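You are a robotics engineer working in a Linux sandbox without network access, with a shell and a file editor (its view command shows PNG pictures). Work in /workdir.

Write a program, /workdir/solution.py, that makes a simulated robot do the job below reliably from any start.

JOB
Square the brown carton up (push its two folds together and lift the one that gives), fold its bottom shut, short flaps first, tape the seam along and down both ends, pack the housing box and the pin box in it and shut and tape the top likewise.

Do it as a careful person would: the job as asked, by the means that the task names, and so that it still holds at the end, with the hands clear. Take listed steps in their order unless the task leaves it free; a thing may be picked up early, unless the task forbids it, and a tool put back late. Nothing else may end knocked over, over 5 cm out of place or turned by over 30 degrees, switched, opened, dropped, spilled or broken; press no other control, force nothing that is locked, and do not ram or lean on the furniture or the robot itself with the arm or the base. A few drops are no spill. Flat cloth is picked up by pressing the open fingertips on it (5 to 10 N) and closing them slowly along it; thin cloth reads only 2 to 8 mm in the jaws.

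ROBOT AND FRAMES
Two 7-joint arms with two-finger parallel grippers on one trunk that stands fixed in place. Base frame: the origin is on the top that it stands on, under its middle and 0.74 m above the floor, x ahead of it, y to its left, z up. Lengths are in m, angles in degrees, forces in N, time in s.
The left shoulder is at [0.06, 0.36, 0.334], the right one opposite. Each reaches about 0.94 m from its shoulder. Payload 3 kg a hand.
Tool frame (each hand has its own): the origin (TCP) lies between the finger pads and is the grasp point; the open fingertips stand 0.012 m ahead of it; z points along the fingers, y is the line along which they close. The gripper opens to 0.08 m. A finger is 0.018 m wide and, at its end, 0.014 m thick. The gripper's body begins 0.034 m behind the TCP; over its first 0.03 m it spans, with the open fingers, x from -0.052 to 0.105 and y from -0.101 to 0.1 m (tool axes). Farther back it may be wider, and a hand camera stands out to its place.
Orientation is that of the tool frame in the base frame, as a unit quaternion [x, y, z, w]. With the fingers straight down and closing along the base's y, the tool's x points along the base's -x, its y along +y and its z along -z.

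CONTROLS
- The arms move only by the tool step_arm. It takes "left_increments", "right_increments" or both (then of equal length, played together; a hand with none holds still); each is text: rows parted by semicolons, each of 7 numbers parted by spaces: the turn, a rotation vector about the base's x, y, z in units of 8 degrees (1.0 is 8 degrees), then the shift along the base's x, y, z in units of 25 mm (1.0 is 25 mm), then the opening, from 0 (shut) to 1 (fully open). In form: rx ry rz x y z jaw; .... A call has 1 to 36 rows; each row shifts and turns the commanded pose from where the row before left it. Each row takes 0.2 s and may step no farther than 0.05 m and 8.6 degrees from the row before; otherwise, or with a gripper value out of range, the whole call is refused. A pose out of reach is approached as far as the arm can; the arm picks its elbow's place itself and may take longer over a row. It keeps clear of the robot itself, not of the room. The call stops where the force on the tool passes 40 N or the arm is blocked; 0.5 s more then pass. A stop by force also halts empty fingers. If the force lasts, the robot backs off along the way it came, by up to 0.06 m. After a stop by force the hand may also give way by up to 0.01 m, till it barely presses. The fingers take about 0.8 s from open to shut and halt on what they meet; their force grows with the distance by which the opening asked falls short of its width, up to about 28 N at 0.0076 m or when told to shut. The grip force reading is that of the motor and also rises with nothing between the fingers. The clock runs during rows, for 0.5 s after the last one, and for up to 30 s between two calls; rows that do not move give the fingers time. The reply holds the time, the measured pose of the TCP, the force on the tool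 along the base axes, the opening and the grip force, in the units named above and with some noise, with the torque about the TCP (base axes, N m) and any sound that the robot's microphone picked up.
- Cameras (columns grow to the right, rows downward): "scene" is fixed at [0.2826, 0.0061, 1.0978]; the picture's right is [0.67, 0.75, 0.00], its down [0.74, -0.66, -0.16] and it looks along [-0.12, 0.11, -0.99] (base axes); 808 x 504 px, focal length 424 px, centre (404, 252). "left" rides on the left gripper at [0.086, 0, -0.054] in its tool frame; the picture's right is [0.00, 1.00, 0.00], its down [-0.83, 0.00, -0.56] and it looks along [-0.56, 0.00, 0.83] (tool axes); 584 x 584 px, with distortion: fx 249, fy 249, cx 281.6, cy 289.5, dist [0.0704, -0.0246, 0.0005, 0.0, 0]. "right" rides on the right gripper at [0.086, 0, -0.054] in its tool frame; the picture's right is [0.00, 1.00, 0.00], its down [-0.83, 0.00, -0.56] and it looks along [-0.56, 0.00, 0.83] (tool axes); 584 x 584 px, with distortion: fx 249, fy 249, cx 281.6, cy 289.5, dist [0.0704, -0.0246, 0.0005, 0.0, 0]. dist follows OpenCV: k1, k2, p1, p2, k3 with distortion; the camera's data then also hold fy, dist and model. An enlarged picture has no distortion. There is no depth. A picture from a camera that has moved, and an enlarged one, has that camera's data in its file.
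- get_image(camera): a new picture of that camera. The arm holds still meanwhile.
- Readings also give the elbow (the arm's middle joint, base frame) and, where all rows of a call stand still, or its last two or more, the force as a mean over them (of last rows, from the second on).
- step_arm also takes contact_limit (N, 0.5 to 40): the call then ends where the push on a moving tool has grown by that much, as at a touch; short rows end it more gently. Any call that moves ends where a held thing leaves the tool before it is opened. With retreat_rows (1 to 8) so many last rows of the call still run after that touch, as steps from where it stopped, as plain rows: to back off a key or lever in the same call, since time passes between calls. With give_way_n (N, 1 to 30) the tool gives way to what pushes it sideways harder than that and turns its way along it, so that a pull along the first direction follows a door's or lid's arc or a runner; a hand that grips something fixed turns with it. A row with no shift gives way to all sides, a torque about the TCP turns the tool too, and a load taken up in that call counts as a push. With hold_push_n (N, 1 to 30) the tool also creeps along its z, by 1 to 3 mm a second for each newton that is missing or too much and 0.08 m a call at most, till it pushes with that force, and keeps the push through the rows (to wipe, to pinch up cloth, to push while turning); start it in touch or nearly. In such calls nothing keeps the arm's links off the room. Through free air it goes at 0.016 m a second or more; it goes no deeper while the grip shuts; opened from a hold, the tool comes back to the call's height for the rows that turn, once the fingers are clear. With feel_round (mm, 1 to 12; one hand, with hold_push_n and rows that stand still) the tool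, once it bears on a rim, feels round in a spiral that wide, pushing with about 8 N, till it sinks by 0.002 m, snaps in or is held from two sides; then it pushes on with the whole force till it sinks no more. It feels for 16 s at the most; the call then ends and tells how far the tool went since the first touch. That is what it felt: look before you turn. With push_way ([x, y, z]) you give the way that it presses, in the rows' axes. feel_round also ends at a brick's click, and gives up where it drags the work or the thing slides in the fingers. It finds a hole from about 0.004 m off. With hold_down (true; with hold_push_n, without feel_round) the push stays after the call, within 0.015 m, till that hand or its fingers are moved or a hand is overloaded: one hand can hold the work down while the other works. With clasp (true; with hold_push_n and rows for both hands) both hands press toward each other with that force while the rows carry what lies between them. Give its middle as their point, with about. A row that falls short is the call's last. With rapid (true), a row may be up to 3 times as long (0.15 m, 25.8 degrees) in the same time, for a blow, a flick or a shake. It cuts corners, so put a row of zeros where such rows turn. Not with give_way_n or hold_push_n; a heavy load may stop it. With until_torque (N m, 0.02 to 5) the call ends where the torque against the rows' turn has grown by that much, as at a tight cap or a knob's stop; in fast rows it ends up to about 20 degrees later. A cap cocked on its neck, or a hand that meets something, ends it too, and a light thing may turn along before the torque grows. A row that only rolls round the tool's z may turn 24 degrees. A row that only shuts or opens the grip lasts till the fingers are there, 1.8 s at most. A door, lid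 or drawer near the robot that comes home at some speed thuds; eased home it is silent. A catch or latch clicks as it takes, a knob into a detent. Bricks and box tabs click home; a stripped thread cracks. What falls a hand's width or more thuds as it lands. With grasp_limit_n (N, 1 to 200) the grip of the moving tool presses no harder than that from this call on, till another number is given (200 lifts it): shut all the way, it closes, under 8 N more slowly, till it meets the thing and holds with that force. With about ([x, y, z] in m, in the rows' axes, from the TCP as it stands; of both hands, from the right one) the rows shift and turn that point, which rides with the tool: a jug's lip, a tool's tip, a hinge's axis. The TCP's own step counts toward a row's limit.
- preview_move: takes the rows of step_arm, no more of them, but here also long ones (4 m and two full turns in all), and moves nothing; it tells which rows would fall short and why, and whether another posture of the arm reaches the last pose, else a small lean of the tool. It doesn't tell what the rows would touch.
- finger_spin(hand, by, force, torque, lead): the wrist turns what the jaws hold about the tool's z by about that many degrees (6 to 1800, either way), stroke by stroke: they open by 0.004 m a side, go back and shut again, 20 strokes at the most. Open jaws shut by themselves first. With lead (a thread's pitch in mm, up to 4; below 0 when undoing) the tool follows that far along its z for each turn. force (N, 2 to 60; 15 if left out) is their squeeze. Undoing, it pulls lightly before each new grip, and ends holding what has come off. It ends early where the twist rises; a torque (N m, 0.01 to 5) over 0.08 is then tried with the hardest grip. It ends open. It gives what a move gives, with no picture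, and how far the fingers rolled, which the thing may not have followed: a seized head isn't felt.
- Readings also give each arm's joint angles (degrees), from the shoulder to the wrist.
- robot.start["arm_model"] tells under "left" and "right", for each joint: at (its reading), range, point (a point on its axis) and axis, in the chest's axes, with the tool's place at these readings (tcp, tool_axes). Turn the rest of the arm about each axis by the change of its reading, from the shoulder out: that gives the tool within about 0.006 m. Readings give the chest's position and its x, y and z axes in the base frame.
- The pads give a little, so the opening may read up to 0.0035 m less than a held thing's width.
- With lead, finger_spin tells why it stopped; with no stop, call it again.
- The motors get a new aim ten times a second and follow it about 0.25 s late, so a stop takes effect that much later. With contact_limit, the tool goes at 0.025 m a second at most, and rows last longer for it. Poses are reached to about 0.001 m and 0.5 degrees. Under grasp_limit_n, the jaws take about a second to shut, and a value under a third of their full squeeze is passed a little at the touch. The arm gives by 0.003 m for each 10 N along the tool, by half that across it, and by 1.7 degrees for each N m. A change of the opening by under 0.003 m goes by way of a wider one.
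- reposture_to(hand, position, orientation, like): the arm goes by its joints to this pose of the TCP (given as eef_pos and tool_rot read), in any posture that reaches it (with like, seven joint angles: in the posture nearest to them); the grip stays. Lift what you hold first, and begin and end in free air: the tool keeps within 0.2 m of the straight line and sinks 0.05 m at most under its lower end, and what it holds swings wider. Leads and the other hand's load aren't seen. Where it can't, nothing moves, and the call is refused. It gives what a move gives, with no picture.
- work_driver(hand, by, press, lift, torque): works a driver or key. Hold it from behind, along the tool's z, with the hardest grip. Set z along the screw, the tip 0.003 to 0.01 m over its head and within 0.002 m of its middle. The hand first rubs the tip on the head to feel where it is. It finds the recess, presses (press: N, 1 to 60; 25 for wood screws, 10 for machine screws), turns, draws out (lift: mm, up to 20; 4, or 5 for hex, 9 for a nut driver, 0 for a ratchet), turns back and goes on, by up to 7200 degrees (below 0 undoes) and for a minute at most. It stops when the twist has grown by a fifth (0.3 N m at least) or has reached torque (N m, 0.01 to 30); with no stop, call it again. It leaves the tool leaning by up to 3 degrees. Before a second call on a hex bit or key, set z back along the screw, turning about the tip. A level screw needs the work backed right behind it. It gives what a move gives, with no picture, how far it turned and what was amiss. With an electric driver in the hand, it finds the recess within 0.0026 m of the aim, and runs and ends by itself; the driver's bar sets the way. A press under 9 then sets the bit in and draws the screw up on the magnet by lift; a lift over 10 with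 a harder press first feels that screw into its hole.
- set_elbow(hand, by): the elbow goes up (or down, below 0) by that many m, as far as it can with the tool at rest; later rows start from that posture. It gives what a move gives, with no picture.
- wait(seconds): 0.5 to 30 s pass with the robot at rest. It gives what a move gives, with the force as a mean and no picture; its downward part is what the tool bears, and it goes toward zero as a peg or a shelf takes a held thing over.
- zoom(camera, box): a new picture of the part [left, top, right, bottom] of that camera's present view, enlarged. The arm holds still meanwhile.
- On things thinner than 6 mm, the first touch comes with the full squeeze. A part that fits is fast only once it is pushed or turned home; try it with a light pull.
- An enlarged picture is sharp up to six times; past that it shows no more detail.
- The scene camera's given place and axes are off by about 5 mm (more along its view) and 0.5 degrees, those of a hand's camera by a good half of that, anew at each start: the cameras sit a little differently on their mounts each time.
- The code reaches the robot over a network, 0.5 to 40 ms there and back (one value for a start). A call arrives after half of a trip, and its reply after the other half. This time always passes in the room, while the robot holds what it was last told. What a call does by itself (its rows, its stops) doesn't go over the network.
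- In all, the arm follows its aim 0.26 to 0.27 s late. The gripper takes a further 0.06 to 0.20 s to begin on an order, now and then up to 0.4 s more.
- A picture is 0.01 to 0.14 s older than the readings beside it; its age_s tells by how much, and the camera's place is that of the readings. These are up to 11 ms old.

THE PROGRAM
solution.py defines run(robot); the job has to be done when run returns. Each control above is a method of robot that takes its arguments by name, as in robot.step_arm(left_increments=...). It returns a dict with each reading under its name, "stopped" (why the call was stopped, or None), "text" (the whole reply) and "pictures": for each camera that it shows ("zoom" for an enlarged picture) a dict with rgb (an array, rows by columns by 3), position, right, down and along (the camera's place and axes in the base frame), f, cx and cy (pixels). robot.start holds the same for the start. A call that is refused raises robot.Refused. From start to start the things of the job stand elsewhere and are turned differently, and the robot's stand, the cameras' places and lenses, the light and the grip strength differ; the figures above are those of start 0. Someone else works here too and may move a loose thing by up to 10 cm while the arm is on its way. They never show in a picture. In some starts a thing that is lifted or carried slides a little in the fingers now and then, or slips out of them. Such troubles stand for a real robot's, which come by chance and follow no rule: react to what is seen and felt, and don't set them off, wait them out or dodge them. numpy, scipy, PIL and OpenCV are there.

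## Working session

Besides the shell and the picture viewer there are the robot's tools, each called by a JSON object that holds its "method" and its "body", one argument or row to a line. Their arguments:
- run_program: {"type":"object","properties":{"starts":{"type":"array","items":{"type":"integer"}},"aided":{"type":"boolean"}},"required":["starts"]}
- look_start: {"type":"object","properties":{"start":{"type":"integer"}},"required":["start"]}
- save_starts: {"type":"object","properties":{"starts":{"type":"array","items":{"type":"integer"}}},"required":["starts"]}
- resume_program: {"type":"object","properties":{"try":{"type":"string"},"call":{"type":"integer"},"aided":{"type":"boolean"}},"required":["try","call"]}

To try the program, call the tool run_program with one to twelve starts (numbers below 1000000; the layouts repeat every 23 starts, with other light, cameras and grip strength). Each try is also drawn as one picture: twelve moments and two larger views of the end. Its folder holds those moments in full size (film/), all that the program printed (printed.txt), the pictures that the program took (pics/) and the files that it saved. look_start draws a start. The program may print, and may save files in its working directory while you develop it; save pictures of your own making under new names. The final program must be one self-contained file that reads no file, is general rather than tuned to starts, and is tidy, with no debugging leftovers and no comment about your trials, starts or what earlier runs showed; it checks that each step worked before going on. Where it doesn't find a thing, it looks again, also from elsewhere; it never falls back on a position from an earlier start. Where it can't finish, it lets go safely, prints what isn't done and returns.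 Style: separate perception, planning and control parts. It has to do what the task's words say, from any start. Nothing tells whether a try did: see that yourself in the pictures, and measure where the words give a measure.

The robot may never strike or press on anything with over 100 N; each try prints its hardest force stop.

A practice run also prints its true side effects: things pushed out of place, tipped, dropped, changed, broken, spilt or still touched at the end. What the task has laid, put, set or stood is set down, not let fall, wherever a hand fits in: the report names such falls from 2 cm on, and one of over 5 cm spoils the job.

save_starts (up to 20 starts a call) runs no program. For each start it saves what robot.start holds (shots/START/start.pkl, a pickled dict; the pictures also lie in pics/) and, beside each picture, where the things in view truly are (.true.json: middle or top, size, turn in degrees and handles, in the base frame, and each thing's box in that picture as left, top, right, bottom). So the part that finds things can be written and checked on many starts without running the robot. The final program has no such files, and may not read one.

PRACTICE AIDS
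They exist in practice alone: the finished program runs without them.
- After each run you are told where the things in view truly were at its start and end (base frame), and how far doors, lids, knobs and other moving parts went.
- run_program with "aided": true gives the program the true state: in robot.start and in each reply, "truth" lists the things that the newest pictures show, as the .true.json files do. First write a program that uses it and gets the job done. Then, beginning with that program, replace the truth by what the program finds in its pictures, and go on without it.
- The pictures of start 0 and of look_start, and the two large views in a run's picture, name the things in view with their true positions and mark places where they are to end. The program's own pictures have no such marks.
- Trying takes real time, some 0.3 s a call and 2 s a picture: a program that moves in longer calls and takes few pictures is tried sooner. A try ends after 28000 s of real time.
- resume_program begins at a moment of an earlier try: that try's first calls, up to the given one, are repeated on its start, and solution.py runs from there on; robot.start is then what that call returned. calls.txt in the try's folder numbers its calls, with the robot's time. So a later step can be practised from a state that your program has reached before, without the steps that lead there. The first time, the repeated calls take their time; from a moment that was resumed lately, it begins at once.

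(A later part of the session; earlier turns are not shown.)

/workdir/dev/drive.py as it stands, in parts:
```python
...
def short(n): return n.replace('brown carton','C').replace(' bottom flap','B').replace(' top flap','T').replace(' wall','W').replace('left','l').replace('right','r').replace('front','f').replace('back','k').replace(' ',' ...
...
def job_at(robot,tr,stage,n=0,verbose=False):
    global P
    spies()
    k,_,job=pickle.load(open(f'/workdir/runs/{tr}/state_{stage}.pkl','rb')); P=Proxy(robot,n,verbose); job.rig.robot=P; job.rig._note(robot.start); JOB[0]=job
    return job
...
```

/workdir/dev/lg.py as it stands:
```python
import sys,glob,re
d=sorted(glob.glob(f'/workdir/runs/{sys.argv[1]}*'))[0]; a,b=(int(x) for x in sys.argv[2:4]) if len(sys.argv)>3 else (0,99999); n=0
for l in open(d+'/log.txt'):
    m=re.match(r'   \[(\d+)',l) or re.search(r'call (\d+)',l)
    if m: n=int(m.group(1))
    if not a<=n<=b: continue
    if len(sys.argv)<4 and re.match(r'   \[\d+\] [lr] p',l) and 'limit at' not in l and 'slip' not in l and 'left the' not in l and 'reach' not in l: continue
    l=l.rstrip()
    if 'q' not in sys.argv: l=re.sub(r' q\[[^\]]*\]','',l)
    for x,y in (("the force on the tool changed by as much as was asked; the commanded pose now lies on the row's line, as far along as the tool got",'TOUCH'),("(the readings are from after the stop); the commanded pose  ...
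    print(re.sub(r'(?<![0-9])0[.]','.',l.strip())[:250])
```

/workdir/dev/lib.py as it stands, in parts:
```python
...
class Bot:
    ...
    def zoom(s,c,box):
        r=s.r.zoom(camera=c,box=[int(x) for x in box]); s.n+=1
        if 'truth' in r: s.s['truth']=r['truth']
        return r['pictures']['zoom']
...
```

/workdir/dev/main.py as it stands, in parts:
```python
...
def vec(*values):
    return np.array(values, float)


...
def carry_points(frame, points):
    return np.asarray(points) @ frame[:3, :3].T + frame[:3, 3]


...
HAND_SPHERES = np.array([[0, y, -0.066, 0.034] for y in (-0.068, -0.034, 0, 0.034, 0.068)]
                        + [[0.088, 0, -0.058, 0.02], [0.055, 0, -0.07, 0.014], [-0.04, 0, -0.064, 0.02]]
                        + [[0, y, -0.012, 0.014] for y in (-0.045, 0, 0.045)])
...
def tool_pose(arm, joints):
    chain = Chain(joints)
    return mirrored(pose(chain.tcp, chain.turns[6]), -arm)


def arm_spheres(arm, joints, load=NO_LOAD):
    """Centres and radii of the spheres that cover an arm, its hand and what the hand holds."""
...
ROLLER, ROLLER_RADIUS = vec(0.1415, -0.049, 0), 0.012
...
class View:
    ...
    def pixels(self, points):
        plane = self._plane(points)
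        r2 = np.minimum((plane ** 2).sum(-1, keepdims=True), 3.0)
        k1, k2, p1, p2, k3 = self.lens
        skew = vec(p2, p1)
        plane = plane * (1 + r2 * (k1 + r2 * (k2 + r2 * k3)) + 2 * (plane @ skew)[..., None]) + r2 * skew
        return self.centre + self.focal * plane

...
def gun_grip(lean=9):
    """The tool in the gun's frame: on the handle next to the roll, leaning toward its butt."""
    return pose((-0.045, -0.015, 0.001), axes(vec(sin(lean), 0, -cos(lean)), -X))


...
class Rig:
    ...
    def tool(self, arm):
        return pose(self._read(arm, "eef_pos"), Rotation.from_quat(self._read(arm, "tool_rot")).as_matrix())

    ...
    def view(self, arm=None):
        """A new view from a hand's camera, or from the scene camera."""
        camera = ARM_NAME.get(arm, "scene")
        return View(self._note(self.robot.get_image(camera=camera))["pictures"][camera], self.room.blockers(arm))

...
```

```bash
cd /workdir; python3 dev/lg.py 081_start27 320 404 | cut -c1-230 | grep -v " rp$"; python3 dev/lg.py 081_start27 592 726 | cut -c1-230 | grep -v " rp$" | grep -v "lim: 30"
```

```text
[320] l p[.1718,-.0907,.2099] F[.1,3.0,13.8] o.0413 r p[.2042,-.5791,.0299] F[-.2,-.1,.3] o.0219
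[321] l p[.1718,-.0907,.2099] F[.6,.3,11.4] o.0413 r p[.2044,-.5786,.0746] F[.2,-.9,-4.2] o.0219
[327] l p[.1718,-.091,.2103] F[.6,1.6,12.9] o.0413 r p[.2043,.2749,.257] F[.3,.1,-4.4] o.0219
[328] l p[.1718,-.091,.2103] F[.4,1.3,11.6] o.0413 r p[.2042,.265,.2581] F[-.2,1.2,-3.5] o.0219 {lim: 3} heard: rip stopped in row 8 (right hand): TOUCH
[329] l p[.1717,-.0917,.2104] F[-.1,-1.1,10.7] o.0413 r p[.2042,.2621,.2582] F[.2,5.6,-3.6] o.0219 {push: 7.5}
[330] l p[.1716,-.0921,.2106] F[-.1,-2.8,10.1] o.0413 r p[.202,.2462,.3229] F[-.4,.3,-3.1] o.0219 {push: 7.5} heard: rip,rip
[331] l p[.1715,-.0922,.2097] F[-1.6,-1.7,13.5] o.041 r p[.2004,.2158,.3551] F[1.4,5.6,-1.5] o.0219
[332] l p[.172,-.0922,.2085] F[.4,-3.7,12.0] o.041 r p[.1996,.2152,.3529] F[.9,6.1,5.5] o.0219 {push: 9} heard: rip
[333] l p[.1719,-.092,.2082] F[-.3,-3.4,10.9] o.041 r p[.1969,.1733,.357] F[.7,.8,5.9] o.0219 {push: 9} heard: rip
[334] l p[.1719,-.0891,.2948] F[.1,.1,-.7] o.041
[343] r p[.1968,.1729,.3571] F[.6,-1.0,4.1] o.0219 {push: 9}
[344] r p[.1897,.0514,.3873] F[.1,1.9,10.0] o.022 {push: 9} heard: rip,rip,rip
[345] r p[.1831,-.0782,.392] F[.6,-.2,5.1] o.022 {push: 9} heard: rip,rip,rip
[346] r p[.1755,-.2029,.3702] F[.0,.5,1.9] o.022 {push: 9} heard: rip,rip,rip
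[347] r p[.1729,-.242,.3574] F[.6,-.6,.7] o.022 {push: 9} heard: rip
[352] l p[.1454,.0219,.4032] F[-.1,.3,.0] o.0499
[353] l p[.1451,.0217,.2191] F[.6,-.3,-.1] o.0499
[354] l p[.1457,.0228,.2041] F[-.3,.4,1.1] o.0499 {lim: 2.5} stopped in row 9 (left hand): TOUCH
[355] l p[.1454,.0227,.2031] F[-.1,2.8,12.2] o.0499 {push: 11,'hold_down': True}
[356] l p[.1454,.0226,.2031] F[-.4,2.2,10.7] o.0499 r p[.173,-.242,.3561] F[-.6,-.1,3.1] o.022 {push: 9}
[357] l p[.1454,.0226,.203] F[-1.2,2.8,11.7] o.0499 r p[.172,-.2574,.3536] F[.6,.7,3.1] o.022 {push: 9}
[358] l p[.1455,.0226,.203] F[-1.0,2.4,12.0] o.0499 r p[.1691,-.2883,.3308] F[.1,.7,-4.0] o.022
[359] l p[.1455,.0226,.203] F[-.4,2.0,11.2] o.0499 r p[.1685,-.283,.3298] F[.5,-.8,-4.6] o.022 {lim: 3} heard: rip stopped in row 5 (right hand): TOUCH
[360] l p[.1455,.0226,.2029] F[-.5,1.9,11.0] o.0499 r p[.169,-.2799,.3301] F[-.1,-5.0,-4.1] o.022 {push: 7.5}
[361] l p[.1455,.0226,.2029] F[.0,3.4,11.3] o.0499 r p[.1687,-.2781,.2864] F[-.7,-5.4,-4.5] o.0216 {push: 7.5} heard: rip,rip
[362] l p[.1456,.0227,.2029] F[.2,2.9,11.3] o.0499 r p[.1688,-.2766,.2863] F[-.8,-7.3,-3.7] o.0222 {push: 7.5}
[363] l p[.1456,.0227,.2028] F[.4,3.7,11.4] o.0499 r p[.1708,-.2414,.3128] F[.2,-4.1,-3.4] o.0222 {push: 7.5} heard: snap
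[364] l p[.1456,.0227,.2028] F[-.6,2.3,11.1] o.0499 r p[.1693,-.261,.3225] F[-.4,-.1,-3.8] o.0221
[365] l p[.1457,.0219,.4001] F[-.1,-.4,.4] o.0499
[372] REFUSED right [-92,-7,-50,122,-113,10,45] [-130,-3,-63,111,-159,-28,69] jm:5.000 dex:.017 base:.284@5/10 s6-3 self:.217@0/10 s10-3 other:.418@9/10 s10-5
[373] r p[-.49,-.6076,.4318] F[-.9,-.5,-3.9] o.0217
[378] r p[.2038,-.5794,.0448] F[.2,.4,-3.7] o.0217
[379] r p[.2047,-.5794,.0298] F[.1,-.2,-4.6] o.0217 {lim: 2.5} stopped in row 11 (right hand): TOUCH
[380] r p[.204,-.5785,.0288] F[-.4,.9,-.2] o.0598
[381] r p[.2033,-.5783,.0778] F[-.3,-.1,.2] o.0598
[388|pic27] fit_carton [.184,-.025,-3.671,-2.024,89.99,89.849,89.968,89.62] a.90 v1.00 |
[388|pic27] seam_taped True |
[389] plan left .25 [58,4,20,123,-2,53,-194]
[396|pic28] end_taped True |
[404|pic29] end_taped True |
== 7 turn the carton upright call 404 t 847
[592|pic47] fit_carton [.201,.001,1.144,2.222,94.852,94.59,46.718,46.507] a.93 v1.00 |
== 11 tape the top call 592 t 1244
[595|pic48] fit_carton [.202,.001,1.173,2.205,94.813,94.545,46.918,45.691] a.91 v1.00 |
[598] l p[.202,.0008,.2342] F[-.8,-.1,-.4] o.0799
[599] l p[.2017,.003,.1765] F[.8,-.8,-.2] o.0799 {lim: 10}
[600] l p[.2029,.0017,.1633] F[-.4,-.1,.3] o.0799 {lim: 2.5} stopped in row 9 (left hand): TOUCH
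[601] l p[.2021,.0011,.1578] F[.5,-.3,2.4] o.0799 {push: 5}
[602] l p[.1897,-.0233,.1541] F[.6,-.6,2.5] o.08 {push: 5}
[603] l p[.1898,-.021,.221] F[-.7,.2,-.2] o.0799
[606|pic49] fit_carton [.195,-.016,-2.249,2.245,94.813,94.509,46.196,44.044] a.99 v1.00 |
[608] l p[.1949,-.0162,.2355] F[.3,-.1,.0] o.0799
[609] l p[.1963,-.0147,.1774] F[.7,.7,-.1] o.0799 {lim: 10}
[610] l p[.1955,-.0154,.1632] F[.2,-1.4,1.0] o.0799 {lim: 2.5} stopped in row 10 (left hand): TOUCH
[611] l p[.1949,-.0154,.1581] F[.3,.4,2.6] o.0799 {push: 5}
[612] l p[.1902,-.0236,.1564] F[-.3,.6,2.6] o.0799 {push: 5}
[613] l p[.1895,-.0236,.2249] F[.3,-.1,.4] o.0799
[616|pic50] fit_carton [.192,-.021,-3.18,2.349,94.813,94.466,45.933,43.689] a.98 v1.00 |
[621] l p[.1835,-.0916,.2155] F[.4,-.1,.6] o.0799
[622] l p[.1862,-.0909,.1951] F[-.4,-.4,-.5] o.0799
[633] l p[.1841,-.0912,.1222] F[-.2,1.4,11.7] o.0406 {push: 11}
[634|pic51] on_seam .1922 -.0205 -3.18 |
[635] l p[.1841,-.0912,.1221] F[-.1,1.2,10.7] o.0406 {push: 11,'hold_down': True}
[638|pic52] find_gun [.25,-.561,6.54] a.93 v1.00 |
[642] l p[.1842,-.0912,.122] F[.1,1.4,9.7] o.0406 r p[.2064,-.5811,.0753] F[-.3,-.2,-.4] o.0597
[643] l p[.1842,-.0912,.122] F[1.1,1.6,11.0] o.0406 r p[.2068,-.5813,.0296] F[.1,-.4,.0] o.0597 {lim: 6}
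[644] l p[.1842,-.0912,.122] F[-.2,1.1,10.4] o.0406 r p[.2068,-.5812,.0297] F[.5,.7,.6] o.0218
[645] l p[.1842,-.0912,.122] F[.7,.7,9.8] o.0406 r p[.2067,-.5806,.0748] F[-1.2,.6,-4.7] o.0218
[652] l p[.1842,-.0913,.1218] F[.4,.8,11.3] o.0407 r p[.2081,.275,.1762] F[.1,.2,-4.2] o.0218
[653] l p[.1842,-.0913,.1218] F[.8,-.1,11.6] o.0407 r p[.2087,.263,.1765] F[-.3,1.1,-4.4] o.0218 {lim: 3} heard: rip stopped in row 9 (right hand): TOUCH
[654] l p[.1843,-.0923,.1219] F[.8,-1.6,9.9] o.0407 r p[.2074,.2605,.1771] F[-.1,6.8,-3.4] o.0218 {push: 7.5}
[655] l p[.1842,-.0926,.1219] F[.7,-2.1,10.8] o.0407 r p[.2058,.245,.2415] F[.2,-.8,-4.0] o.0218 {push: 7.5} heard: rip,rip
[656] l p[.1843,-.0926,.1219] F[1.0,-2.6,10.3] o.0407 r p[.204,.2132,.2724] F[.8,-.5,-3.9] o.0218
[657] l p[.1844,-.0925,.1218] F[.8,-3.3,10.2] o.0407 r p[.204,.2129,.2646] F[.4,2.2,5.5] o.0218 {push: 9} heard: rip
[658] l p[.1845,-.0924,.1216] F[.4,-3.2,10.2] o.0406 r p[.201,.172,.2708] F[-.7,.1,6.3] o.0218 {push: 9} heard: rip
[659] l p[.1827,-.0902,.2114] F[.0,-.1,.8] o.0406
[671] r p[.201,.1718,.2703] F[-.5,.4,3.8] o.0218 {push: 9}
[672] r p[.194,.0505,.3005] F[.0,.4,8.7] o.022 {push: 9} heard: rip,rip,rip
[673] r p[.1868,-.0787,.3052] F[-1.0,.9,4.3] o.0217 {push: 9} heard: rip,rip,rip
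[674] r p[.1798,-.2034,.2836] F[-.8,.6,-.3] o.0217 {push: 9} heard: rip,rip,rip
[675] r p[.1776,-.243,.2707] F[-.2,-1.2,1.9] o.0217 {push: 9} heard: rip
[677] l p[.1811,.0499,.3219] F[-1.0,.6,-1.2] o.0498
[678] l p[.1797,.0509,.1397] F[1.3,-.2,.3] o.0498
[679] l p[.1815,.0509,.119] F[.6,-.1,.6] o.0498 {lim: 2.5} stopped in row 12 (left hand): TOUCH
[680] l p[.182,.0506,.1183] F[-1.1,2.3,10.5] o.05 {push: 11,'hold_down': True}
[681] l p[.182,.0506,.1183] F[-.8,2.3,9.3] o.05 r p[.1775,-.2432,.2687] F[-.1,-.9,4.1] o.0217 {push: 9}
[682] l p[.1819,.0505,.1182] F[-.4,2.1,9.5] o.05 r p[.1768,-.2583,.2659] F[.4,1.5,4.1] o.0217 {push: 9}
[683] l p[.182,.0505,.1182] F[.5,2.4,10.5] o.05 r p[.1752,-.2884,.2433] F[1.0,-.2,-3.4] o.0217
[684] l p[.182,.0505,.1182] F[-.2,1.3,9.2] o.05 r p[.1755,-.2795,.243] F[-.8,.0,-4.7] o.0217 {lim: 3} heard: rip stopped in row 7 (right hand): TOUCH
[685] l p[.1822,.0508,.1182] F[-.8,.6,11.0] o.0497 r p[.1757,-.2763,.2429] F[.1,-5.8,-4.9] o.0217 {push: 7.5}
[686] l p[.1822,.051,.1182] F[-.6,1.9,11.5] o.0497 r p[.1759,-.2748,.1998] F[-.4,-6.4,-3.7] o.0222 {push: 7.5} heard: rip,rip,snap,rip
[687] l p[.1822,.051,.1181] F[-.9,2.4,11.6] o.0497 r p[.1756,-.2738,.1998] F[.1,-7.3,-3.3] o.0221 {push: 7.5}
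[688] l p[.1823,.0509,.1181] F[-.7,3.7,10.3] o.0497 r p[.1776,-.2379,.2259] F[-.5,-4.8,-3.3] o.022 {push: 7.5} heard: snap
[689] l p[.1823,.0508,.1181] F[.0,4.3,10.5] o.0497 r p[.1761,-.2577,.2359] F[-.5,-.6,-3.9] o.022
[690] l p[.1809,.0502,.3192] F[.3,-.1,-.4] o.0497
[697] REFUSED right [-55,-11,1,158,-92,13,39] [-71,12,-4,155,-141,-16,61] jm:16.100 dex:.008 base:.080@9/10 s22-1 self:.091@0/10 s10-2 other:.476@0/10 s0-0
[698] r p[.3001,-.6567,.1404] F[-.4,-.5,-3.7] o.0219
[701] r p[.2068,-.5832,.0456] F[.1,-.5,-4.5] o.0219
[702] r p[.2064,-.5812,.0313] F[-.4,.5,-3.5] o.0219 {lim: 2.5} stopped in row 10 (right hand): TOUCH
[703] r p[.2064,-.5812,.0312] F[1.2,.2,-.4] o.06
[704] r p[.2072,-.5796,.0802] F[.2,-.1,.1] o.06
[711|pic53] fit_carton [.193,-.021,-3.668,2.196,89.866,89.841,89.52,90.103] a.90 v1.00 |
[711|pic53] seam_taped True |
[718|pic54] end_taped True |
[726|pic55] end_taped True |
== reached 12 call 726 t 1532
```

```bash
cd /workdir; python3 dev/lg.py 081_start25 262 400 | cut -c1-330 | grep -v " rp$" | grep -v "lim: 30"
```

```text
[272] l p[.1677,-.0922,.2108] F[.9,2.4,12.6] o.0416 {push: 11}
While trying to tape the bottom: the long flaps do not shut.
[273] l p[.1681,-.0927,.2135] F[.8,.1,6.7] o.0599
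[274] l p[.1677,-.0919,.3156] F[-1.0,-.4,.3] o.0605
[275] r p[.4117,-.3601,.7908] F[-.1,.2,-.9] o.0795
[282|pic23] fit_carton [.191,-.024,-6.574,1.058,94.716,94.854,48.179,49.308] a.99 v1.00 |
[284] l p[.1915,-.0231,.313] F[-1.5,.2,.4] o.0801
[285] l p[.1926,-.0228,.256] F[-.1,1.0,.5] o.0801 {lim: 10}
[286] l p[.1922,-.0241,.2433] F[.5,.0,.8] o.0801 {lim: 2.5} stopped in row 9 (left hand): TOUCH
[287] l p[.192,-.0239,.2378] F[.0,-.4,2.8] o.0801 {push: 5}
[288] l p[.18,-.024,.2338] F[1.0,.6,2.9] o.0801 {push: 5}
[289] l p[.1804,-.0228,.3031] F[.3,-.8,-.1] o.0801
[292|pic24] fit_carton [.181,-.021,-3.973,.789,94.716,94.894,47.887,49.514] a.98 v1.00 |
[295] l p[.1706,-.0906,.2963] F[.2,-1.1,-.6] o.0801
[296] l p[.1727,-.0891,.275] F[-.3,.5,-1.0] o.0801
[307] l p[.1699,-.0914,.2097] F[1.3,1.0,10.4] o.0418 {push: 11}
[308|pic25] on_seam .1810 -.0215 -3.97 |
[309] l p[.1699,-.0914,.2097] F[.4,1.0,12.0] o.0418 {push: 11,'hold_down': True}
[312|pic26] find_gun [.162,-.588,10.2] a.94 v1.00 |
[316] l p[.1697,-.0914,.2099] F[.0,.9,11.5] o.0418 r p[.1201,-.6107,.0749] F[-.7,.6,.4] o.0598
[317] l p[.1697,-.0914,.2099] F[1.7,2.0,12.0] o.0418 r p[.1192,-.6106,.0304] F[.9,.2,-.2] o.0598 {lim: 6}
[318] l p[.1697,-.0914,.2099] F[-.7,2.4,13.0] o.0418 r p[.1192,-.6105,.0305] F[-1.5,-.4,.0] o.0221
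[319] l p[.1697,-.0914,.2099] F[-.2,1.4,11.1] o.0417 r p[.1196,-.6102,.0739] F[.7,1.2,-4.2] o.0221
[325] l p[.1698,-.0914,.2101] F[-.3,-1.5,11.4] o.0418 r p[.2032,.2742,.2559] F[-1.1,.0,-2.9] o.0221
[326] l p[.1698,-.0914,.2101] F[.0,-1.4,10.8] o.0418 r p[.2028,.27,.257] F[.9,1.5,-4.5] o.0221 {lim: 3} heard: rip stopped in row 4 (right hand): TOUCH
[327] l p[.1696,-.0918,.2102] F[.1,-3.7,10.5] o.0417 r p[.203,.2685,.2566] F[.0,5.9,-4.6] o.0221 {push: 7.5}
[328] l p[.1696,-.0918,.2102] F[.0,-1.6,11.4] o.0417 r p[.2009,.2533,.3224] F[.5,2.5,-2.9] o.0221 {push: 7.5} heard: rip,rip
[329] l p[.1698,-.0924,.2105] F[-.7,-4.1,9.5] o.0418 r p[.1993,.2223,.3521] F[1.9,8.2,-3.3] o.0217
[330] l p[.1699,-.0928,.2104] F[-.9,-3.8,12.2] o.0417 r p[.1995,.2228,.3491] F[1.7,10.1,5.3] o.0217 {push: 9}
[331] l p[.17,-.0936,.2103] F[-1.7,-6.0,10.9] o.0417 r p[.1965,.1839,.3678] F[1.2,17.1,10.7] o.0239 {push: 9}
[332] l p[.1697,-.0878,.2928] F[-.7,-.5,.0] o.0417
[333] REFUSED left [26,-60,56,163,4,3,55] [21,-88,60,166,19,-2,59] jm:7.769 dex:.118 post:.033 base:.189@9/10 s13-8 self:.088@9/10 s13-0 other:.044@0/10 s22-18
[334] l p[.1682,-.0431,.5048] F[.6,-.2,-.3] o.0417
[345] r p[.1967,.1794,.3472] F[.4,-.4,-.5] o.0219 {push: 9}
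[346] r p[.1886,.0584,.3606] F[-.5,3.2,3.8] o.0219 {push: 9} heard: snap
[347] r p[.1813,-.0713,.3035] F[-1.3,.2,-2.7] o.0219 {push: 9}
[348] r p[.1745,-.1965,.2664] F[.3,.0,.2] o.0219 {push: 9}
[349] r p[.1716,-.2351,.2517] F[.4,.6,.4] o.0219 {push: 9}
[354] l p[.1437,.0211,.4029] F[-.1,-.2,.7] o.0496
[355] l p[.1434,.0199,.2208] F[-.3,-.1,5.7] o.0496
[356] l p[.1434,.0195,.2214] F[.3,.0,1.8] o.0496 {lim: 2.5} stopped in row 2 (left hand): TOUCH
[357] l p[.1437,.0195,.2194] F[.5,-.1,11.2] o.0496 {push: 11,'hold_down': True}
[358] l p[.1436,.0195,.2194] F[-.7,-1.2,11.0] o.0496 r p[.1714,-.2355,.2472] F[.8,-.6,4.1] o.0219 {push: 9}
[359] l p[.1438,.0193,.2194] F[1.2,-.7,11.3] o.0496 r p[.1705,-.2497,.2418] F[-.3,6.4,-.4] o.0219 {push: 9}
[360] l p[.1444,.0189,.219] F[3.3,-3.3,10.7] o.0496 r p[.1666,-.28,.2248] F[-2.9,4.3,25.7] o.0225
[361] l p[.144,.019,.219] F[1.7,-2.4,9.3] o.0496 r p[.1664,-.2801,.2253] F[-.8,.9,4.3] o.0224 {lim: 3} stopped in row 2 (right hand): TOUCH
[362] l p[.144,.0192,.2185] F[.5,-.9,10.6] o.0496 r p[.1667,-.2755,.2256] F[.9,-4.0,4.4] o.0223 {push: 7.5}
[363] r p[.1664,-.2757,.2204] F[.0,-1.1,9.6] o.0221 {push: 7.5} stopped in row 6 (right hand): FORCE 42 N
While trying to tape the bottom: stopped in row 6 (right hand): FORCE 42 N .
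[364] r p[.1661,-.2869,.2302] F[-.1,4.1,-4.8] o.022
[365] l p[.1445,.0201,.287] F[-.2,-.7,-.8] o.0496
[372] r p[.2652,-.2876,.3593] F[-.2,1.2,-3.9] o.022
[375] REFUSED right [-70,-2,-20,112,-107,12,7] [-110,0,-10,103,-149,-28,26] jm:5.000 dex:.007 base:.284@9/10 s5-3 self:.236@0/10 s10-4 other:.489@0/10 s0-0
[376] r p[.0096,-1.0071,.4981] F[-.5,-.1,-4.2] o.022
[380] r p[.1202,-.6105,.0459] F[-.5,-.9,-4.1] o.022
[381] r p[.1191,-.6112,.0428] F[.3,-.1,-2.6] o.022 {lim: 2.5} stopped in row 4 (right hand): TOUCH
[382] r p[.1195,-.6105,.0424] F[.0,-.2,-.6] o.0598
[383] r p[.1191,-.6108,.0928] F[-.7,.7,-.1] o.0598
[387] l p[.4115,.3596,.791] F[.6,.5,.0] o.0619
[388] r p[.4119,-.3599,.7906] F[-.5,.1,-.6] o.0717
[393|pic27] fit_carton [.311,-.177,-8.262,3.162,89.967,90.0,46.017,44.18] a.32 v.90 |
[395|pic28] fit_carton [.333,-.187,-7.04,2.395,89.944,90.0,89.99,17.974] a.34 v1.00 |
While trying to tape the bottom: the carton is not to be seen.
[396] l p[.1804,-.0011,.5526] F[-.5,.2,.0] o.0737
[397] r p[.4118,-.36,.7903] F[-.6,-.7,.0] o.0799
```

```bash
cd /workdir; cat > solution.py <<'E'
import sys; sys.path.insert(0,'/workdir/dev'); import drive
from main import *
def run(robot):
    job=drive.job_at(robot,'081_start25',6,329,True); rig=job.rig; P=drive.P
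    for c in ('scene','left','right'):
        r=P.get_image(camera=c)
        print(c,[(drive.short(t['name']),t.get('now'),t.get('centre',t.get('top')),t.get('yaw'),t.get('tilt')) for t in r['truth'] if 'carton' in t['name'] or 'gun' in t['name']])
    print(rig.tool(-1)@np.linalg.inv(gun_grip()), carry_points(rig.tool(-1)@np.linalg.inv(gun_grip()),ROLLER))
    v=rig.view(); print(v.pixels(vec(0.19,0.1,0.19)))
    u,w=v.pixels(vec(0.19,0.1,0.19))
    P.zoom(camera='scene',box=[int(u-70),int(w-50),int(u+70),int(w+50)])
    v=rig.view(1); u,w=v.pixels(vec(0.19,0.1,0.19)); print(u,w)
    P.zoom(camera='left',box=[int(max(u-100,0)),int(max(w-100,0)),int(min(u+100,583)),int(min(w+100,583))])
E
```

```text
(no output)
```

{"method": "resume_program", "body": {
  "try": "081_start25",
  "call": 329,
  "aided": true
}}

```text
start 25: the program crashed; ended at 666 s after 7 calls; force stops 0; side effects: dp carton back bottom is still touched; dp carton front bottom is still touched; dp gun is still touched; picture: runs/082_start25/film.png
truly, at the start (base frame, m): housing box middle [0.092, 0.176, 0.015], turned 35.0 degrees; brown carton inside top [0.09, -0.165, 0.089], turned -90.0 degrees; pin box middle [0.215, 0.147, 0.02], turned -77.0 degrees; leaflet middle [0.529, -0.25, 0.133], turned -90.0 degrees; brown carton back top flap middle [0.229, -0.335, 0.012], turned to 0.0 degrees (shut 90.0, open 0.0); brown carton back wall middle [0.135, -0.335, 0.012], turned to 178.0 degrees (shut 90.0, open 0.0); red tape gun middle [0.164, -0.586, 0.029], turned 10.0 degrees; brown carton front top flap middle [0.229, -0.165, 0.002], turned to 0.0 degrees (shut 90.0, open 0.0); brown carton left top flap middle [0.225, -0.13, 0.009], turned to 0.0 degrees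 (shut 90.0, open 0.0); brown carton back bottom flap middle [0.041, -0.335, 0.012], turned to 0.0 degrees (shut 90.0, open 0.0); brown carton left wall middle [0.135, -0.13, 0.009], turned to 2.0 degrees (shut 90.0, open 0.0)
truly, at the end (base frame, m): brown carton middle [0.097, -0.011, 0.136], turned -95.0 degrees; housing box middle [0.245, 0.268, 0.015], turned 0.0 degrees; brown carton inside top [0.184, -0.018, 0.181], turned -95.0 degrees; pin box middle [0.263, 0.367, 0.02], turned -1.0 degrees; brown carton right bottom flap middle [0.178, -0.098, 0.18], turned to 94.5 degrees (shut 90.0, open 0.0); red tape gun middle [0.198, 0.217, 0.301], turned -94.0 degrees; brown carton front bottom flap middle [0.14, -0.014, 0.191], turned to 84.2 degrees (shut 90.0, open 0.0); brown carton right wall middle [0.174, -0.141, 0.136], turned to 88.7 degrees (shut 90.0, open 0.0); brown carton back bottom flap middle [0.227, -0.025, 0.191], turned to 85.3 degrees (shut 90.0, open 0.0); brown carton back wall middle [0.27, -0.029, 0.137], turned to 91.3 degrees (shut 90.0, open 0.0); brown carton left bottom flap middle [0.19, 0.059, 0.18], turned to 95.0 degrees (shut 90.0, open 0.0); brown carton right top flap middle [0.173, -0.141, 0.047], turned to 0.0 degrees (shut 90.0, open 0.0); brown carton front top flap middle [0.099, -0.011, 0.043], turned to 1.7 degrees (shut 90.0, open 0.0); brown carton back top flap middle [0.27, -0.029, 0.043], turned to 0.3 degrees (shut 90.0, open 0.0); brown carton left wall middle [0.194, 0.102, 0.137], turned to 88.7 degrees (shut 90.0, open 0.0); leaflet middle [0.529, -0.25, 0.133], turned -90.0 degrees
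truly, parts that move: brown carton back top flap turns from 90 (shut) to 0 (open) degrees: 0 at the start, -0.7 to 3.5 on the way, 0.3 at the end; brown carton back wall turns from 90 (shut) to 0 (open) degrees: 178 at the start, 45 to 178 on the way, 91.3 at the end; brown carton front top flap turns from 90 (shut) to 0 (open) degrees: 0 at the start, -0.1 to 5.6 on the way, 1.7 at the end; brown carton left top flap turns from 90 (shut) to 0 (open) degrees: 0 at the start, 0 to 0.3 on the way, 0.2 at the end; brown carton back bottom flap turns from 90 (shut) to 0 (open) degrees: 0 at the start, 0 to 87.9 on the way, 85.3 at the end; brown carton left wall turns from 90 (shut) to 0 (open) degrees: 2 at the start, 2 to 135 on the way, 88.7 at the end; brown carton left bottom flap turns from 90 (shut) to 0 (open) degrees: 0 at the start, 0 to 165.9 on the way, 95 at the end; brown carton front bottom flap turns from 90 (shut) to 0 (open) degrees: 0 at the start, -1.4 to 87.6 on the way, 84.2 at the end
n', None, [0.198, 0.217, 0.301], -94.0, 90), ('CfB', 84.2, [0.14, -0.014, 0.191], None, None), ('CrW', 88.7, [0.174, -0.141, 0.136], None, None), ('CkB', 85.3, [0.227, -0.025, 0.191], None, None), ('CkW', 91.3, [0.27, -0.029, 0.137], None, None), ('ClB', 95.0, [0.19, 0.059, 0.18], None, None), ('CrT', 0.0, [0.173, -0.141, 0.047], None, None), ('CfT', 1.7, [0.099, -0.011, 0.043], None, None), ('CkT', 0.4, [0.27, -0.029, 0.043], None, None), ('ClT', 0.2, [0.194, 0.101, 0.047], None, None)]
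right [('C', None, [0.097, -0.011, 0.136], -95.0, 90), ('Cinside', None, [0.184, -0.018, 0.181], -95.0, None), ('CrB', 94.5, [0.178, -0.098, 0.18], None, None), ('redtapegun', None, [0.198, 0.217, 0.301], -94.0, 90), ('CfB', 84.2, [0.14, -0.014, 0.191], None, None), ('CrW', 88.7, [0.174, -0.141, 0.136], None, None), ('CkB', 85.3, [0.227, -0.025, 0.191], None, None), ('CkW', 91.3, [0.27, -0.029, 0.137], None, None), ('ClB', 95.0, [0.19, 0.059, 0.18], None, None), ('CrT', 0.0, [0.173, -0.141, 0.047], None, None), ('CfT', 1.7, [0.099, -0.011, 0.043], None, None), ('CkT', 0.4, [0.27, -0.029, 0.043], None, None)]
[[-0.0285  0.0663  0.9974  0.1981]
 [-0.4401  0.895  -0.0721  0.2162]
 [-0.8975 -0.441   0.0037  0.3051]
 [ 0.      0.      0.      1.    ]] [0.1908 0.1101 0.1997]
   [333|pic4] scene :[0.097, -0.011, 0.136],-95.0 fB:84 fT:2 inside:[0.184, -0.018, 0.181],-95.0 kB:85 kT:0 kW:91 lB:95 rB:94 rT:0 rW:89
[304.6809 227.3225]
   [334|pic5] scene :[0.097, -0.011, 0.136],-95.0 fB:84 fT:2 inside:[0.184, -0.018, 0.181],-95.0 kB:85 kT:0 kW:91 lB:95 lW:89 rB:94 rT:0 rW:89
38063.461668925695 -2645.934914606593
   [335] REFUSED zoom 37963 is not a number from 0 to 584
Traceback (most recent call last):
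  File "solution.py", line 13, in run
    P.zoom(camera='left',box=[int(max(u-100,0)),int(max(w-100,0)),int(min(u+100,583)),int(min(w+100,583))])
    ~~~~~~^^^^^^^^^^^^^^^^^^^^^^^^^^^^^^^^^^^^^^^^^^^^^^^^^^^^^^^^^^^^^^^^^^^^^^^^^^^^^^^^^^^^^^^^^^^^^^^^^
  File "/workdir/dev/drive.py", line 13, in call
    try: r=f(**kw)
           ~^^^^^^
Refused: 37963 is not a number from 0 to 584
```

```bash
cd /workdir; python3 dev/lg.py 081_start27 620 634 | cut -c1-130; python3 dev/lg.py 081_start30 249 300 | cut -c1-130 | tail -22;  python3 dev/lg.py 081_start25 204 233 | cut -c1-160;  python3 dev/lg.py 081_start30 220 249 | cut -c1-160
```

```text
[621] l p[.1835,-.0916,.2155] F[.4,-.1,.6] o.0799
[622] l p[.1862,-.0909,.1951] F[-.4,-.4,-.5] o.0799
[623] l p[.186,-.0896,.1742] F[.4,-.1,-.4] o.0799 {lim: 30}
[624] l p[.1863,-.0897,.1725] F[.4,-.8,1.3] o.0709 {lim: 30}
[625] l p[.1843,-.0885,.1674] F[.1,.7,.0] o.0639 {lim: 30}
[626] l p[.1847,-.0912,.1639] F[-.7,.4,2.2] o.0579 {lim: 30}
[627] l p[.1851,-.0907,.1557] F[-.4,-1.1,2.0] o.0534 {lim: 30}
[628] l p[.1854,-.0899,.1516] F[.4,.1,3.5] o.0497 {lim: 30}
[629] l p[.1841,-.0915,.145] F[.1,.9,4.7] o.0453 {lim: 30}
[630] l p[.183,-.0907,.1408] F[2.1,.0,4.9] o.0435 {lim: 30}
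[631] l p[.1834,-.091,.1348] F[-.6,1.7,6.3] o.042 {lim: 30}
[632] l p[.1841,-.0912,.1269] F[.4,2.0,6.3] o.0408 {lim: 30}
[633] l p[.1841,-.0912,.1222] F[-.2,1.4,11.7] o.0406 {push: 11}
[634|pic51] on_seam .1922 -.0205 -3.18 |
[279] r p[.1806,-.0259,.2714] F[-.9,.8,-.3] o.08
[280] r p[.1815,-.0255,.2549] F[1.1,-.2,-.2] o.0721 {lim: 30}
[281] r p[.1795,-.0254,.2495] F[.1,.3,1.0] o.0632 {lim: 30}
[282] r p[.1801,-.0252,.2448] F[-1.4,-.7,1.8] o.0554 {lim: 30}
[283] r p[.1803,-.0249,.2403] F[.0,-.4,3.2] o.0482 {lim: 30}
[284] r p[.1803,-.026,.2349] F[.5,1.5,3.9] o.0424 {lim: 30}
[285] r p[.1806,-.0262,.2297] F[-.6,-.3,5.5] o.0365 {lim: 30}
[286] r p[.1806,-.0249,.2233] F[.5,-.3,5.9] o.0322 {lim: 30}
[287] r p[.1811,-.026,.2171] F[.0,2.2,5.8] o.029 {lim: 30}
[288] r p[.1808,-.0257,.2113] F[.4,-.6,7.1] o.0266 {lim: 30}
[289] r p[.1802,-.025,.2048] F[-.1,-1.1,6.9] o.0264 {lim: 30}
[290] r p[.1801,-.0252,.2005] F[-.5,-2.0,11.9] o.0261 {push: 11}
[291|pic24] on_seam .1812 .0244 -1.39 |
[292] r p[.1801,-.0252,.2005] F[.2,-1.5,9.4] o.0261 {push: 11,'hold_down': True}
[293] r p[.1801,-.0252,.2005] F[.1,-1.6,8.6] rp
[294] r p[.1801,-.0251,.2005] F[.0,-2.7,12.1] rp
[295|pic25] find_gun [.087,.533,190.551] a.94 v.89 |
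[296] r p[.1801,-.0251,.2005] F[-1.0,-2.5,12.4] rp
[297] r p[.1801,-.0251,.2005] F[-.1,-1.7,10.4] rp
[298] r p[.1801,-.0251,.2005] F[-.7,-2.0,8.6] rp
[299] r p[.1801,-.025,.2005] F[-.1,-1.8,11.9] rp
[300] l p[.1283,.5557,.075] F[.4,.1,.7] o.06 r p[.1801,-.025,.2005] F[-.5,-1.9,9.1] o.0262
[204] r p[.223,.0932,.2994] F[-.2,-.5,.5] o.0697
== 5 fold the bottom's long flaps call 204 t 424
[209|pic17] fit_carton [.195,-.002,-1.555,-2.287,95.0,94.997,.691,.077] a.96 v1.00 |
[212] l p[.2845,-.0474,.3148] F[.1,.5,-.3] o.0002
[213] l p[.2845,-.0475,.2915] F[.9,.0,.2] o.0002
[214] l p[.2846,-.0476,.2852] F[-.2,-.2,.9] o.0002 {lim: 2} stopped in row 8 (left hand): TOUCH
[215] l p[.2,-.0454,.2041] F[-2.2,.4,3.1] o.0002 {lim: 25}
[216] l p[.2,-.0454,.2041] F[-1.5,.5,3.0] o.0002 {lim: 25}
[217] l p[.2308,-.045,.3148] F[-.2,-.1,.2] o.0002
[220|pic18] fit_carton [.204,.002,-1.103,-2.122,94.878,94.876,50.372,.541] a.97 v1.00 |
[225] l p[.1119,-.033,.3147] F[.0,.3,-.2] o.0002
[226] l p[.1125,-.0323,.291] F[.1,.6,.3] o.0002
[227] l p[.1125,-.0323,.2853] F[1.2,.2,.8] o.0002 {lim: 2} stopped in row 8 (left hand): TOUCH
[228] l p[.1965,-.0346,.2047] F[2.0,-.1,2.8] o.0002 {lim: 25}
[229] l p[.1965,-.0346,.2046] F[1.9,-.3,3.2] o.0002 {lim: 25}
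[230] l p[.1656,-.034,.3142] F[-.6,1.0,.7] o.0002
[233|pic19] fit_carton [.2,.0,-1.396,-2.608,94.796,94.808,48.342,50.63] a.96 v1.00 |
== 6 tape the bottom call 233 t 485
[220] l p[.1735,-.1017,.2985] F[.0,1.3,-1.0] o.07
== 5 fold the bottom's long flaps call 220 t 451
[225|pic18] fit_carton [.203,-.008,2.274,-2.299,95.403,95.0,-.305,1.418] a.94 v1.00 |
[228] r p[.2944,.0329,.3151] F[-.5,-.1,.4] o.0
[229] r p[.294,.0321,.2909] F[.3,.3,-.4] o.0
[230] r p[.2931,.0317,.2853] F[.0,-.5,-.8] o.0 {lim: 2} stopped in row 8 (right hand): TOUCH
[231] r p[.2067,.0309,.2035] F[.0,-.6,3.4] o.0 {lim: 25}
[232] r p[.2066,.0309,.2035] F[-.7,-.3,3.5] o.0 {lim: 25}
[233] r p[.2406,.0297,.3159] F[-.1,.0,.7] o.0
[236|pic19] fit_carton [.211,-.005,1.698,-2.483,95.281,94.886,49.937,1.563] a.94 v1.00 |
[241] r p[.121,-.0043,.3157] F[-.5,-.4,-.2] o.0
[242] r p[.1211,-.0039,.2904] F[.2,.4,.1] o.0
[243] r p[.1211,-.0036,.2853] F[-.2,.0,1.1] o.0 {lim: 2} stopped in row 7 (right hand): TOUCH
[244] r p[.2051,-.0005,.2045] F[1.1,.4,3.6] o.0 {lim: 25}
[245] r p[.2051,-.0005,.2044] F[.3,.7,2.9] o.0 {lim: 25}
[246] r p[.1733,-.0024,.3144] F[.6,.6,-.4] o.0
[249|pic20] fit_carton [.201,-.012,1.7,-2.585,95.203,94.83,47.278,50.874] a.95 v1.00 |
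== 6 tape the bottom call 249 t 512
```

```bash
cd /workdir; python3 dev/lg.py 081_start27 633 633 q| cut -c1-130;python3 dev/lg.py 081_start27 309 309 q| cut -c1-130;  python3 dev/lg.py 081_start25 307 307 q| cut -c1-130; python3 dev/lg.py 081_start38 313 313 q| cut -c1-130; python3 dev/lg.py 081_start30 290 290 q| cut -c1-130; ls runs/082_start25 runs/082_start25/pics; cat dev/sc.py
```

```text
[633] l p[.1841,-.0912,.1222] F[-.2,1.4,11.7] o.0406 q[2,24,69,146,-102,33,116] {push: 11}
[309] l p[.1719,-.0907,.2097] F[1.7,1.2,10.5] o.041 q[4,-28,80,161,-6,-5,52] {push: 11}
[307] l p[.1699,-.0914,.2097] F[1.3,1.0,10.4] o.0418 q[4,-28,79,161,-13,-5,58] {push: 11}
[313] l p[.1724,-.0913,.2097] F[.6,1.0,10.4] o.0423 q[3,-28,80,161,-7,-5,53] {push: 11}
[290] r p[.1801,-.0252,.2005] F[-.5,-2.0,11.9] o.0261 q[-35,78,104,156,-72,84,-147] {push: 11}
runs/082_start25:
calls.txt
film
film.png
pics
printed.txt
solution.py

runs/082_start25/pics:
380_scene.json
380_scene.png
381_left.json
381_left.png
382_right.json
382_right.png
383_scene.json
383_scene.png
384_zoom.json
384_zoom.png
385_left.json
385_left.png
from main import *
import time,sys
np.set_printoptions(precision=4,suppress=True,linewidth=200)
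LF={2:(0.529,-0.25,-90),3:(0.559,-0.073,-87),4:(0.537,-0.137,-85),5:(0.523,-0.193,-91),10:(0.498,-0.187,-78),11:(0.471,-0.053,-87),12:(0.566,-0.134,-90),13:(0.453,-0.284,-93),15:(0.49,-0.091,-76)}
def leaf(k):
    x,y,yaw=LF[k]; return [Block.around(flat_pose(x,y,yaw+90)@pose((-0.0965,0,0),turn(Y,28)),cuboid((0,-0.21,0),(0.03,0.21,0.3)))]
def mkroom(side,boxes=True):
    r=Room({1:REST,-1:REST})
    if side<0: r.blocks.update({k:leaf(k) for k in (10,11,13,15)})
    if boxes: r.blocks.update(h=[Block.around(flat_pose(0.215,-side*0.295,0),box_shape(BOX_SIZE['housing box'])[0])],p=[Block.around(flat_pose(0.215,-side*0.385,0),box_shape(BOX_SIZE['pin box'])[0])])
    return r
def say(o): return 'none' if not o else f"{o[0].score:.2f} n{sum(x.score>0.5 for x in o)} {o[0].path[0].round().astype(int).tolist()}->{o[0].path[-1].round().astype(int).tolist()}"
def parts(room,arm,o,touch=()):
    P=o.path; S=P[::3]; C,r=arm_spheres(arm,S,room.loads[arm]); f=np.vstack([BASE_SPHERES,POST_SPHERES])
    g=lambda a,b:(C[:,a:b],r[a:b])
    d=dict(jm=joint_margin(P).min(),dex=np.linalg.svd(Chain(S).jacobian(),compute_uv=False)[:,-1].min(),base=sphere_gap(*g(5,29),BASE_SPHERES[:,:3],BASE_SPHERES[:,3]).min()-FOOT_GAP,post=sphere_gap(*g(2,None),POST_SPHERES[:,:3],POST_SPHERES[:,3]).min(),self=sphere_gap(*g(10,None),*g(0,5)).min(),fold=sphere_gap(*g(18,None),*g(7,12)).min(),tab=(C[:,:18,2]-r[:18]).min(),htab=(C[:,18:26,2]-r[18:26]).min())
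    oc,orr=arm_spheres(-arm,np.atleast_2d(room.joints[-arm]),room.loads[-arm]); d['other']=sphere_gap(C,r-ARM_GAP*(np.arange(len(r))>=LOAD),oc.reshape(-1,3),np.tile(orr+ARM_GAP*(np.arange(len(orr))<LOAD),len(oc))).min()
    for k,b in room.blocks.items(): d[k]=min(x.gaps(*g(0,18 if k in touch else None)).min() for x in b)
    return ' '.join(f'{k}:{v:.3f}' for k,v in d.items() if k in('jm','dex') or v<0.035)
def best(room,arm,way,touch=(),**kw):
    o=options(room,arm,way,touch,**kw); return say(o)+(' '+parts(room,arm,o[0],touch) if o else '')

import json
def layout(s):
    T={}
    for c in('scene','left','right'):
        for x in json.load(open(f'/workdir/shots/{s}/pics/000_{c}.true.json'))['things']: T[x['name']]=x
    return T
def fr(t): return flat_pose(*t['centre'][:2],t['yaw'])

def who(room,arm,o):
    C,r=arm_spheres(arm,o.path,room.loads[arm]); out=[]
    def mn(a,b,c,rr,tag,off=0):
        d=np.linalg.norm(C[:,a:b,None]-c[...,None,:,:],axis=-1)-r[a:b,None]-rr; t,i,j=np.unravel_index(d.argmin(),d.shape); out.append(f'{tag}:{d.min()-off:.3f}@{t}/{len(C)} s{i+a}-{j}')
    mn(5,None,BASE_SPHERES[:,:3],BASE_SPHERES[:,3],'base'); mn(10,None,C[:,:5],r[:5],'self')
    oc,orr=arm_spheres(-arm,room.joints[-arm],room.loads[-arm]); mn(0,None,oc,orr,'other',ARM_GAP)
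    return ' '.join(out)
```

```bash
cd /workdir/dev; cat > t.py <<'E'
from sc import *
for arm,q in ((1,[2,24,69,146,-102,33,116]),(1,[4,-28,80,161,-6,-5,52]),(-1,[-35,78,104,156,-72,84,-147])):
    T=tool_pose(arm,q); print(T.round(3)); print(carry_points(T,HAND_SPHERES[:8,:3]).round(3))
    C,r=arm_spheres(arm,np.array(q,float)); print(np.c_[C,r][7:18].round(3))
E
python3 t.py; cd ..; python3 -c "
from PIL import Image
a=Image.open('runs/082_start25/pics/384_zoom.png');b=Image.open('runs/082_start25/pics/381_left.png')
print(a.size)
c=Image.new('RGB',(a.width+b.width,max(a.height,b.height)));c.paste(a,(0,0));c.paste(b,(a.width,0));c.save('view/a.png')"
```

```text
[[-0.641  0.673  0.37   0.184]
 [ 0.576  0.74  -0.348 -0.094]
 [-0.507 -0.01  -0.862  0.124]
 [ 0.     0.     0.     1.   ]]
[[ 0.114 -0.122  0.181]
 [ 0.137 -0.096  0.181]
 [ 0.16  -0.071  0.18 ]
 [ 0.183 -0.046  0.18 ]
 [ 0.205 -0.021  0.18 ]
 [ 0.106 -0.023  0.129]
 [ 0.123 -0.038  0.156]
 [ 0.186 -0.095  0.199]]
[[ 0.239  0.174  0.581  0.06 ]
 [ 0.225  0.133  0.514  0.06 ]
 [ 0.201  0.144  0.44   0.045]
 [ 0.184  0.143  0.385  0.035]
 [ 0.173  0.112  0.334  0.04 ]
 [ 0.164  0.077  0.286  0.052]
 [ 0.186  0.014  0.321  0.055]
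 [ 0.093 -0.008  0.336  0.047]
 [ 0.111 -0.026  0.293  0.047]
 [ 0.13  -0.043  0.25   0.047]
 [ 0.141 -0.054  0.224  0.047]]
[[-0.557  0.695  0.454  0.17 ]
 [ 0.543  0.719 -0.434 -0.093]
 [-0.628  0.004 -0.778  0.212]
 [ 0.     0.     0.     1.   ]]
[[ 0.092 -0.114  0.263]
 [ 0.116 -0.089  0.263]
 [ 0.14  -0.065  0.263]
 [ 0.163 -0.04   0.264]
 [ 0.187 -0.016  0.264]
 [ 0.094 -0.02   0.202]
 [ 0.107 -0.033  0.232]
 [ 0.163 -0.087  0.287]]
[[-0.052  0.186  0.59   0.06 ]
 [-0.015  0.157  0.525  0.06 ]
 [-0.03   0.135  0.452  0.045]
 [-0.032  0.117  0.397  0.035]
 [-0.004  0.096  0.348  0.04 ]
 [ 0.028  0.075  0.302  0.052]
 [ 0.094  0.076  0.339  0.055]
 [ 0.057  0.014  0.404  0.047]
 [ 0.08  -0.008  0.365  0.047]
 [ 0.103 -0.03   0.326  0.047]
 [ 0.116 -0.043  0.303  0.047]]
[[ 0.024  1.    -0.012  0.172]
 [ 1.    -0.024  0.005 -0.025]
 [ 0.005 -0.012 -1.     0.202]
 [ 0.     0.     0.     1.   ]]
[[ 0.105 -0.023  0.269]
 [ 0.139 -0.024  0.268]
 [ 0.173 -0.025  0.268]
 [ 0.207 -0.026  0.268]
 [ 0.241 -0.027  0.267]
 [ 0.175  0.063  0.26 ]
 [ 0.174  0.03   0.272]
 [ 0.172 -0.065  0.266]]
[[ 0.383 -0.363  0.437  0.06 ]
 [ 0.341 -0.296  0.43   0.06 ]
 [ 0.267 -0.271  0.424  0.045]
 [ 0.215 -0.244  0.42   0.035]
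 [ 0.184 -0.193  0.414  0.04 ]
 [ 0.157 -0.14   0.409  0.052]
 [ 0.221 -0.101  0.408  0.055]
 [ 0.175 -0.026  0.449  0.047]
 [ 0.175 -0.026  0.399  0.047]
 [ 0.174 -0.025  0.349  0.047]
 [ 0.174 -0.025  0.319  0.047]]
(808, 504)
```

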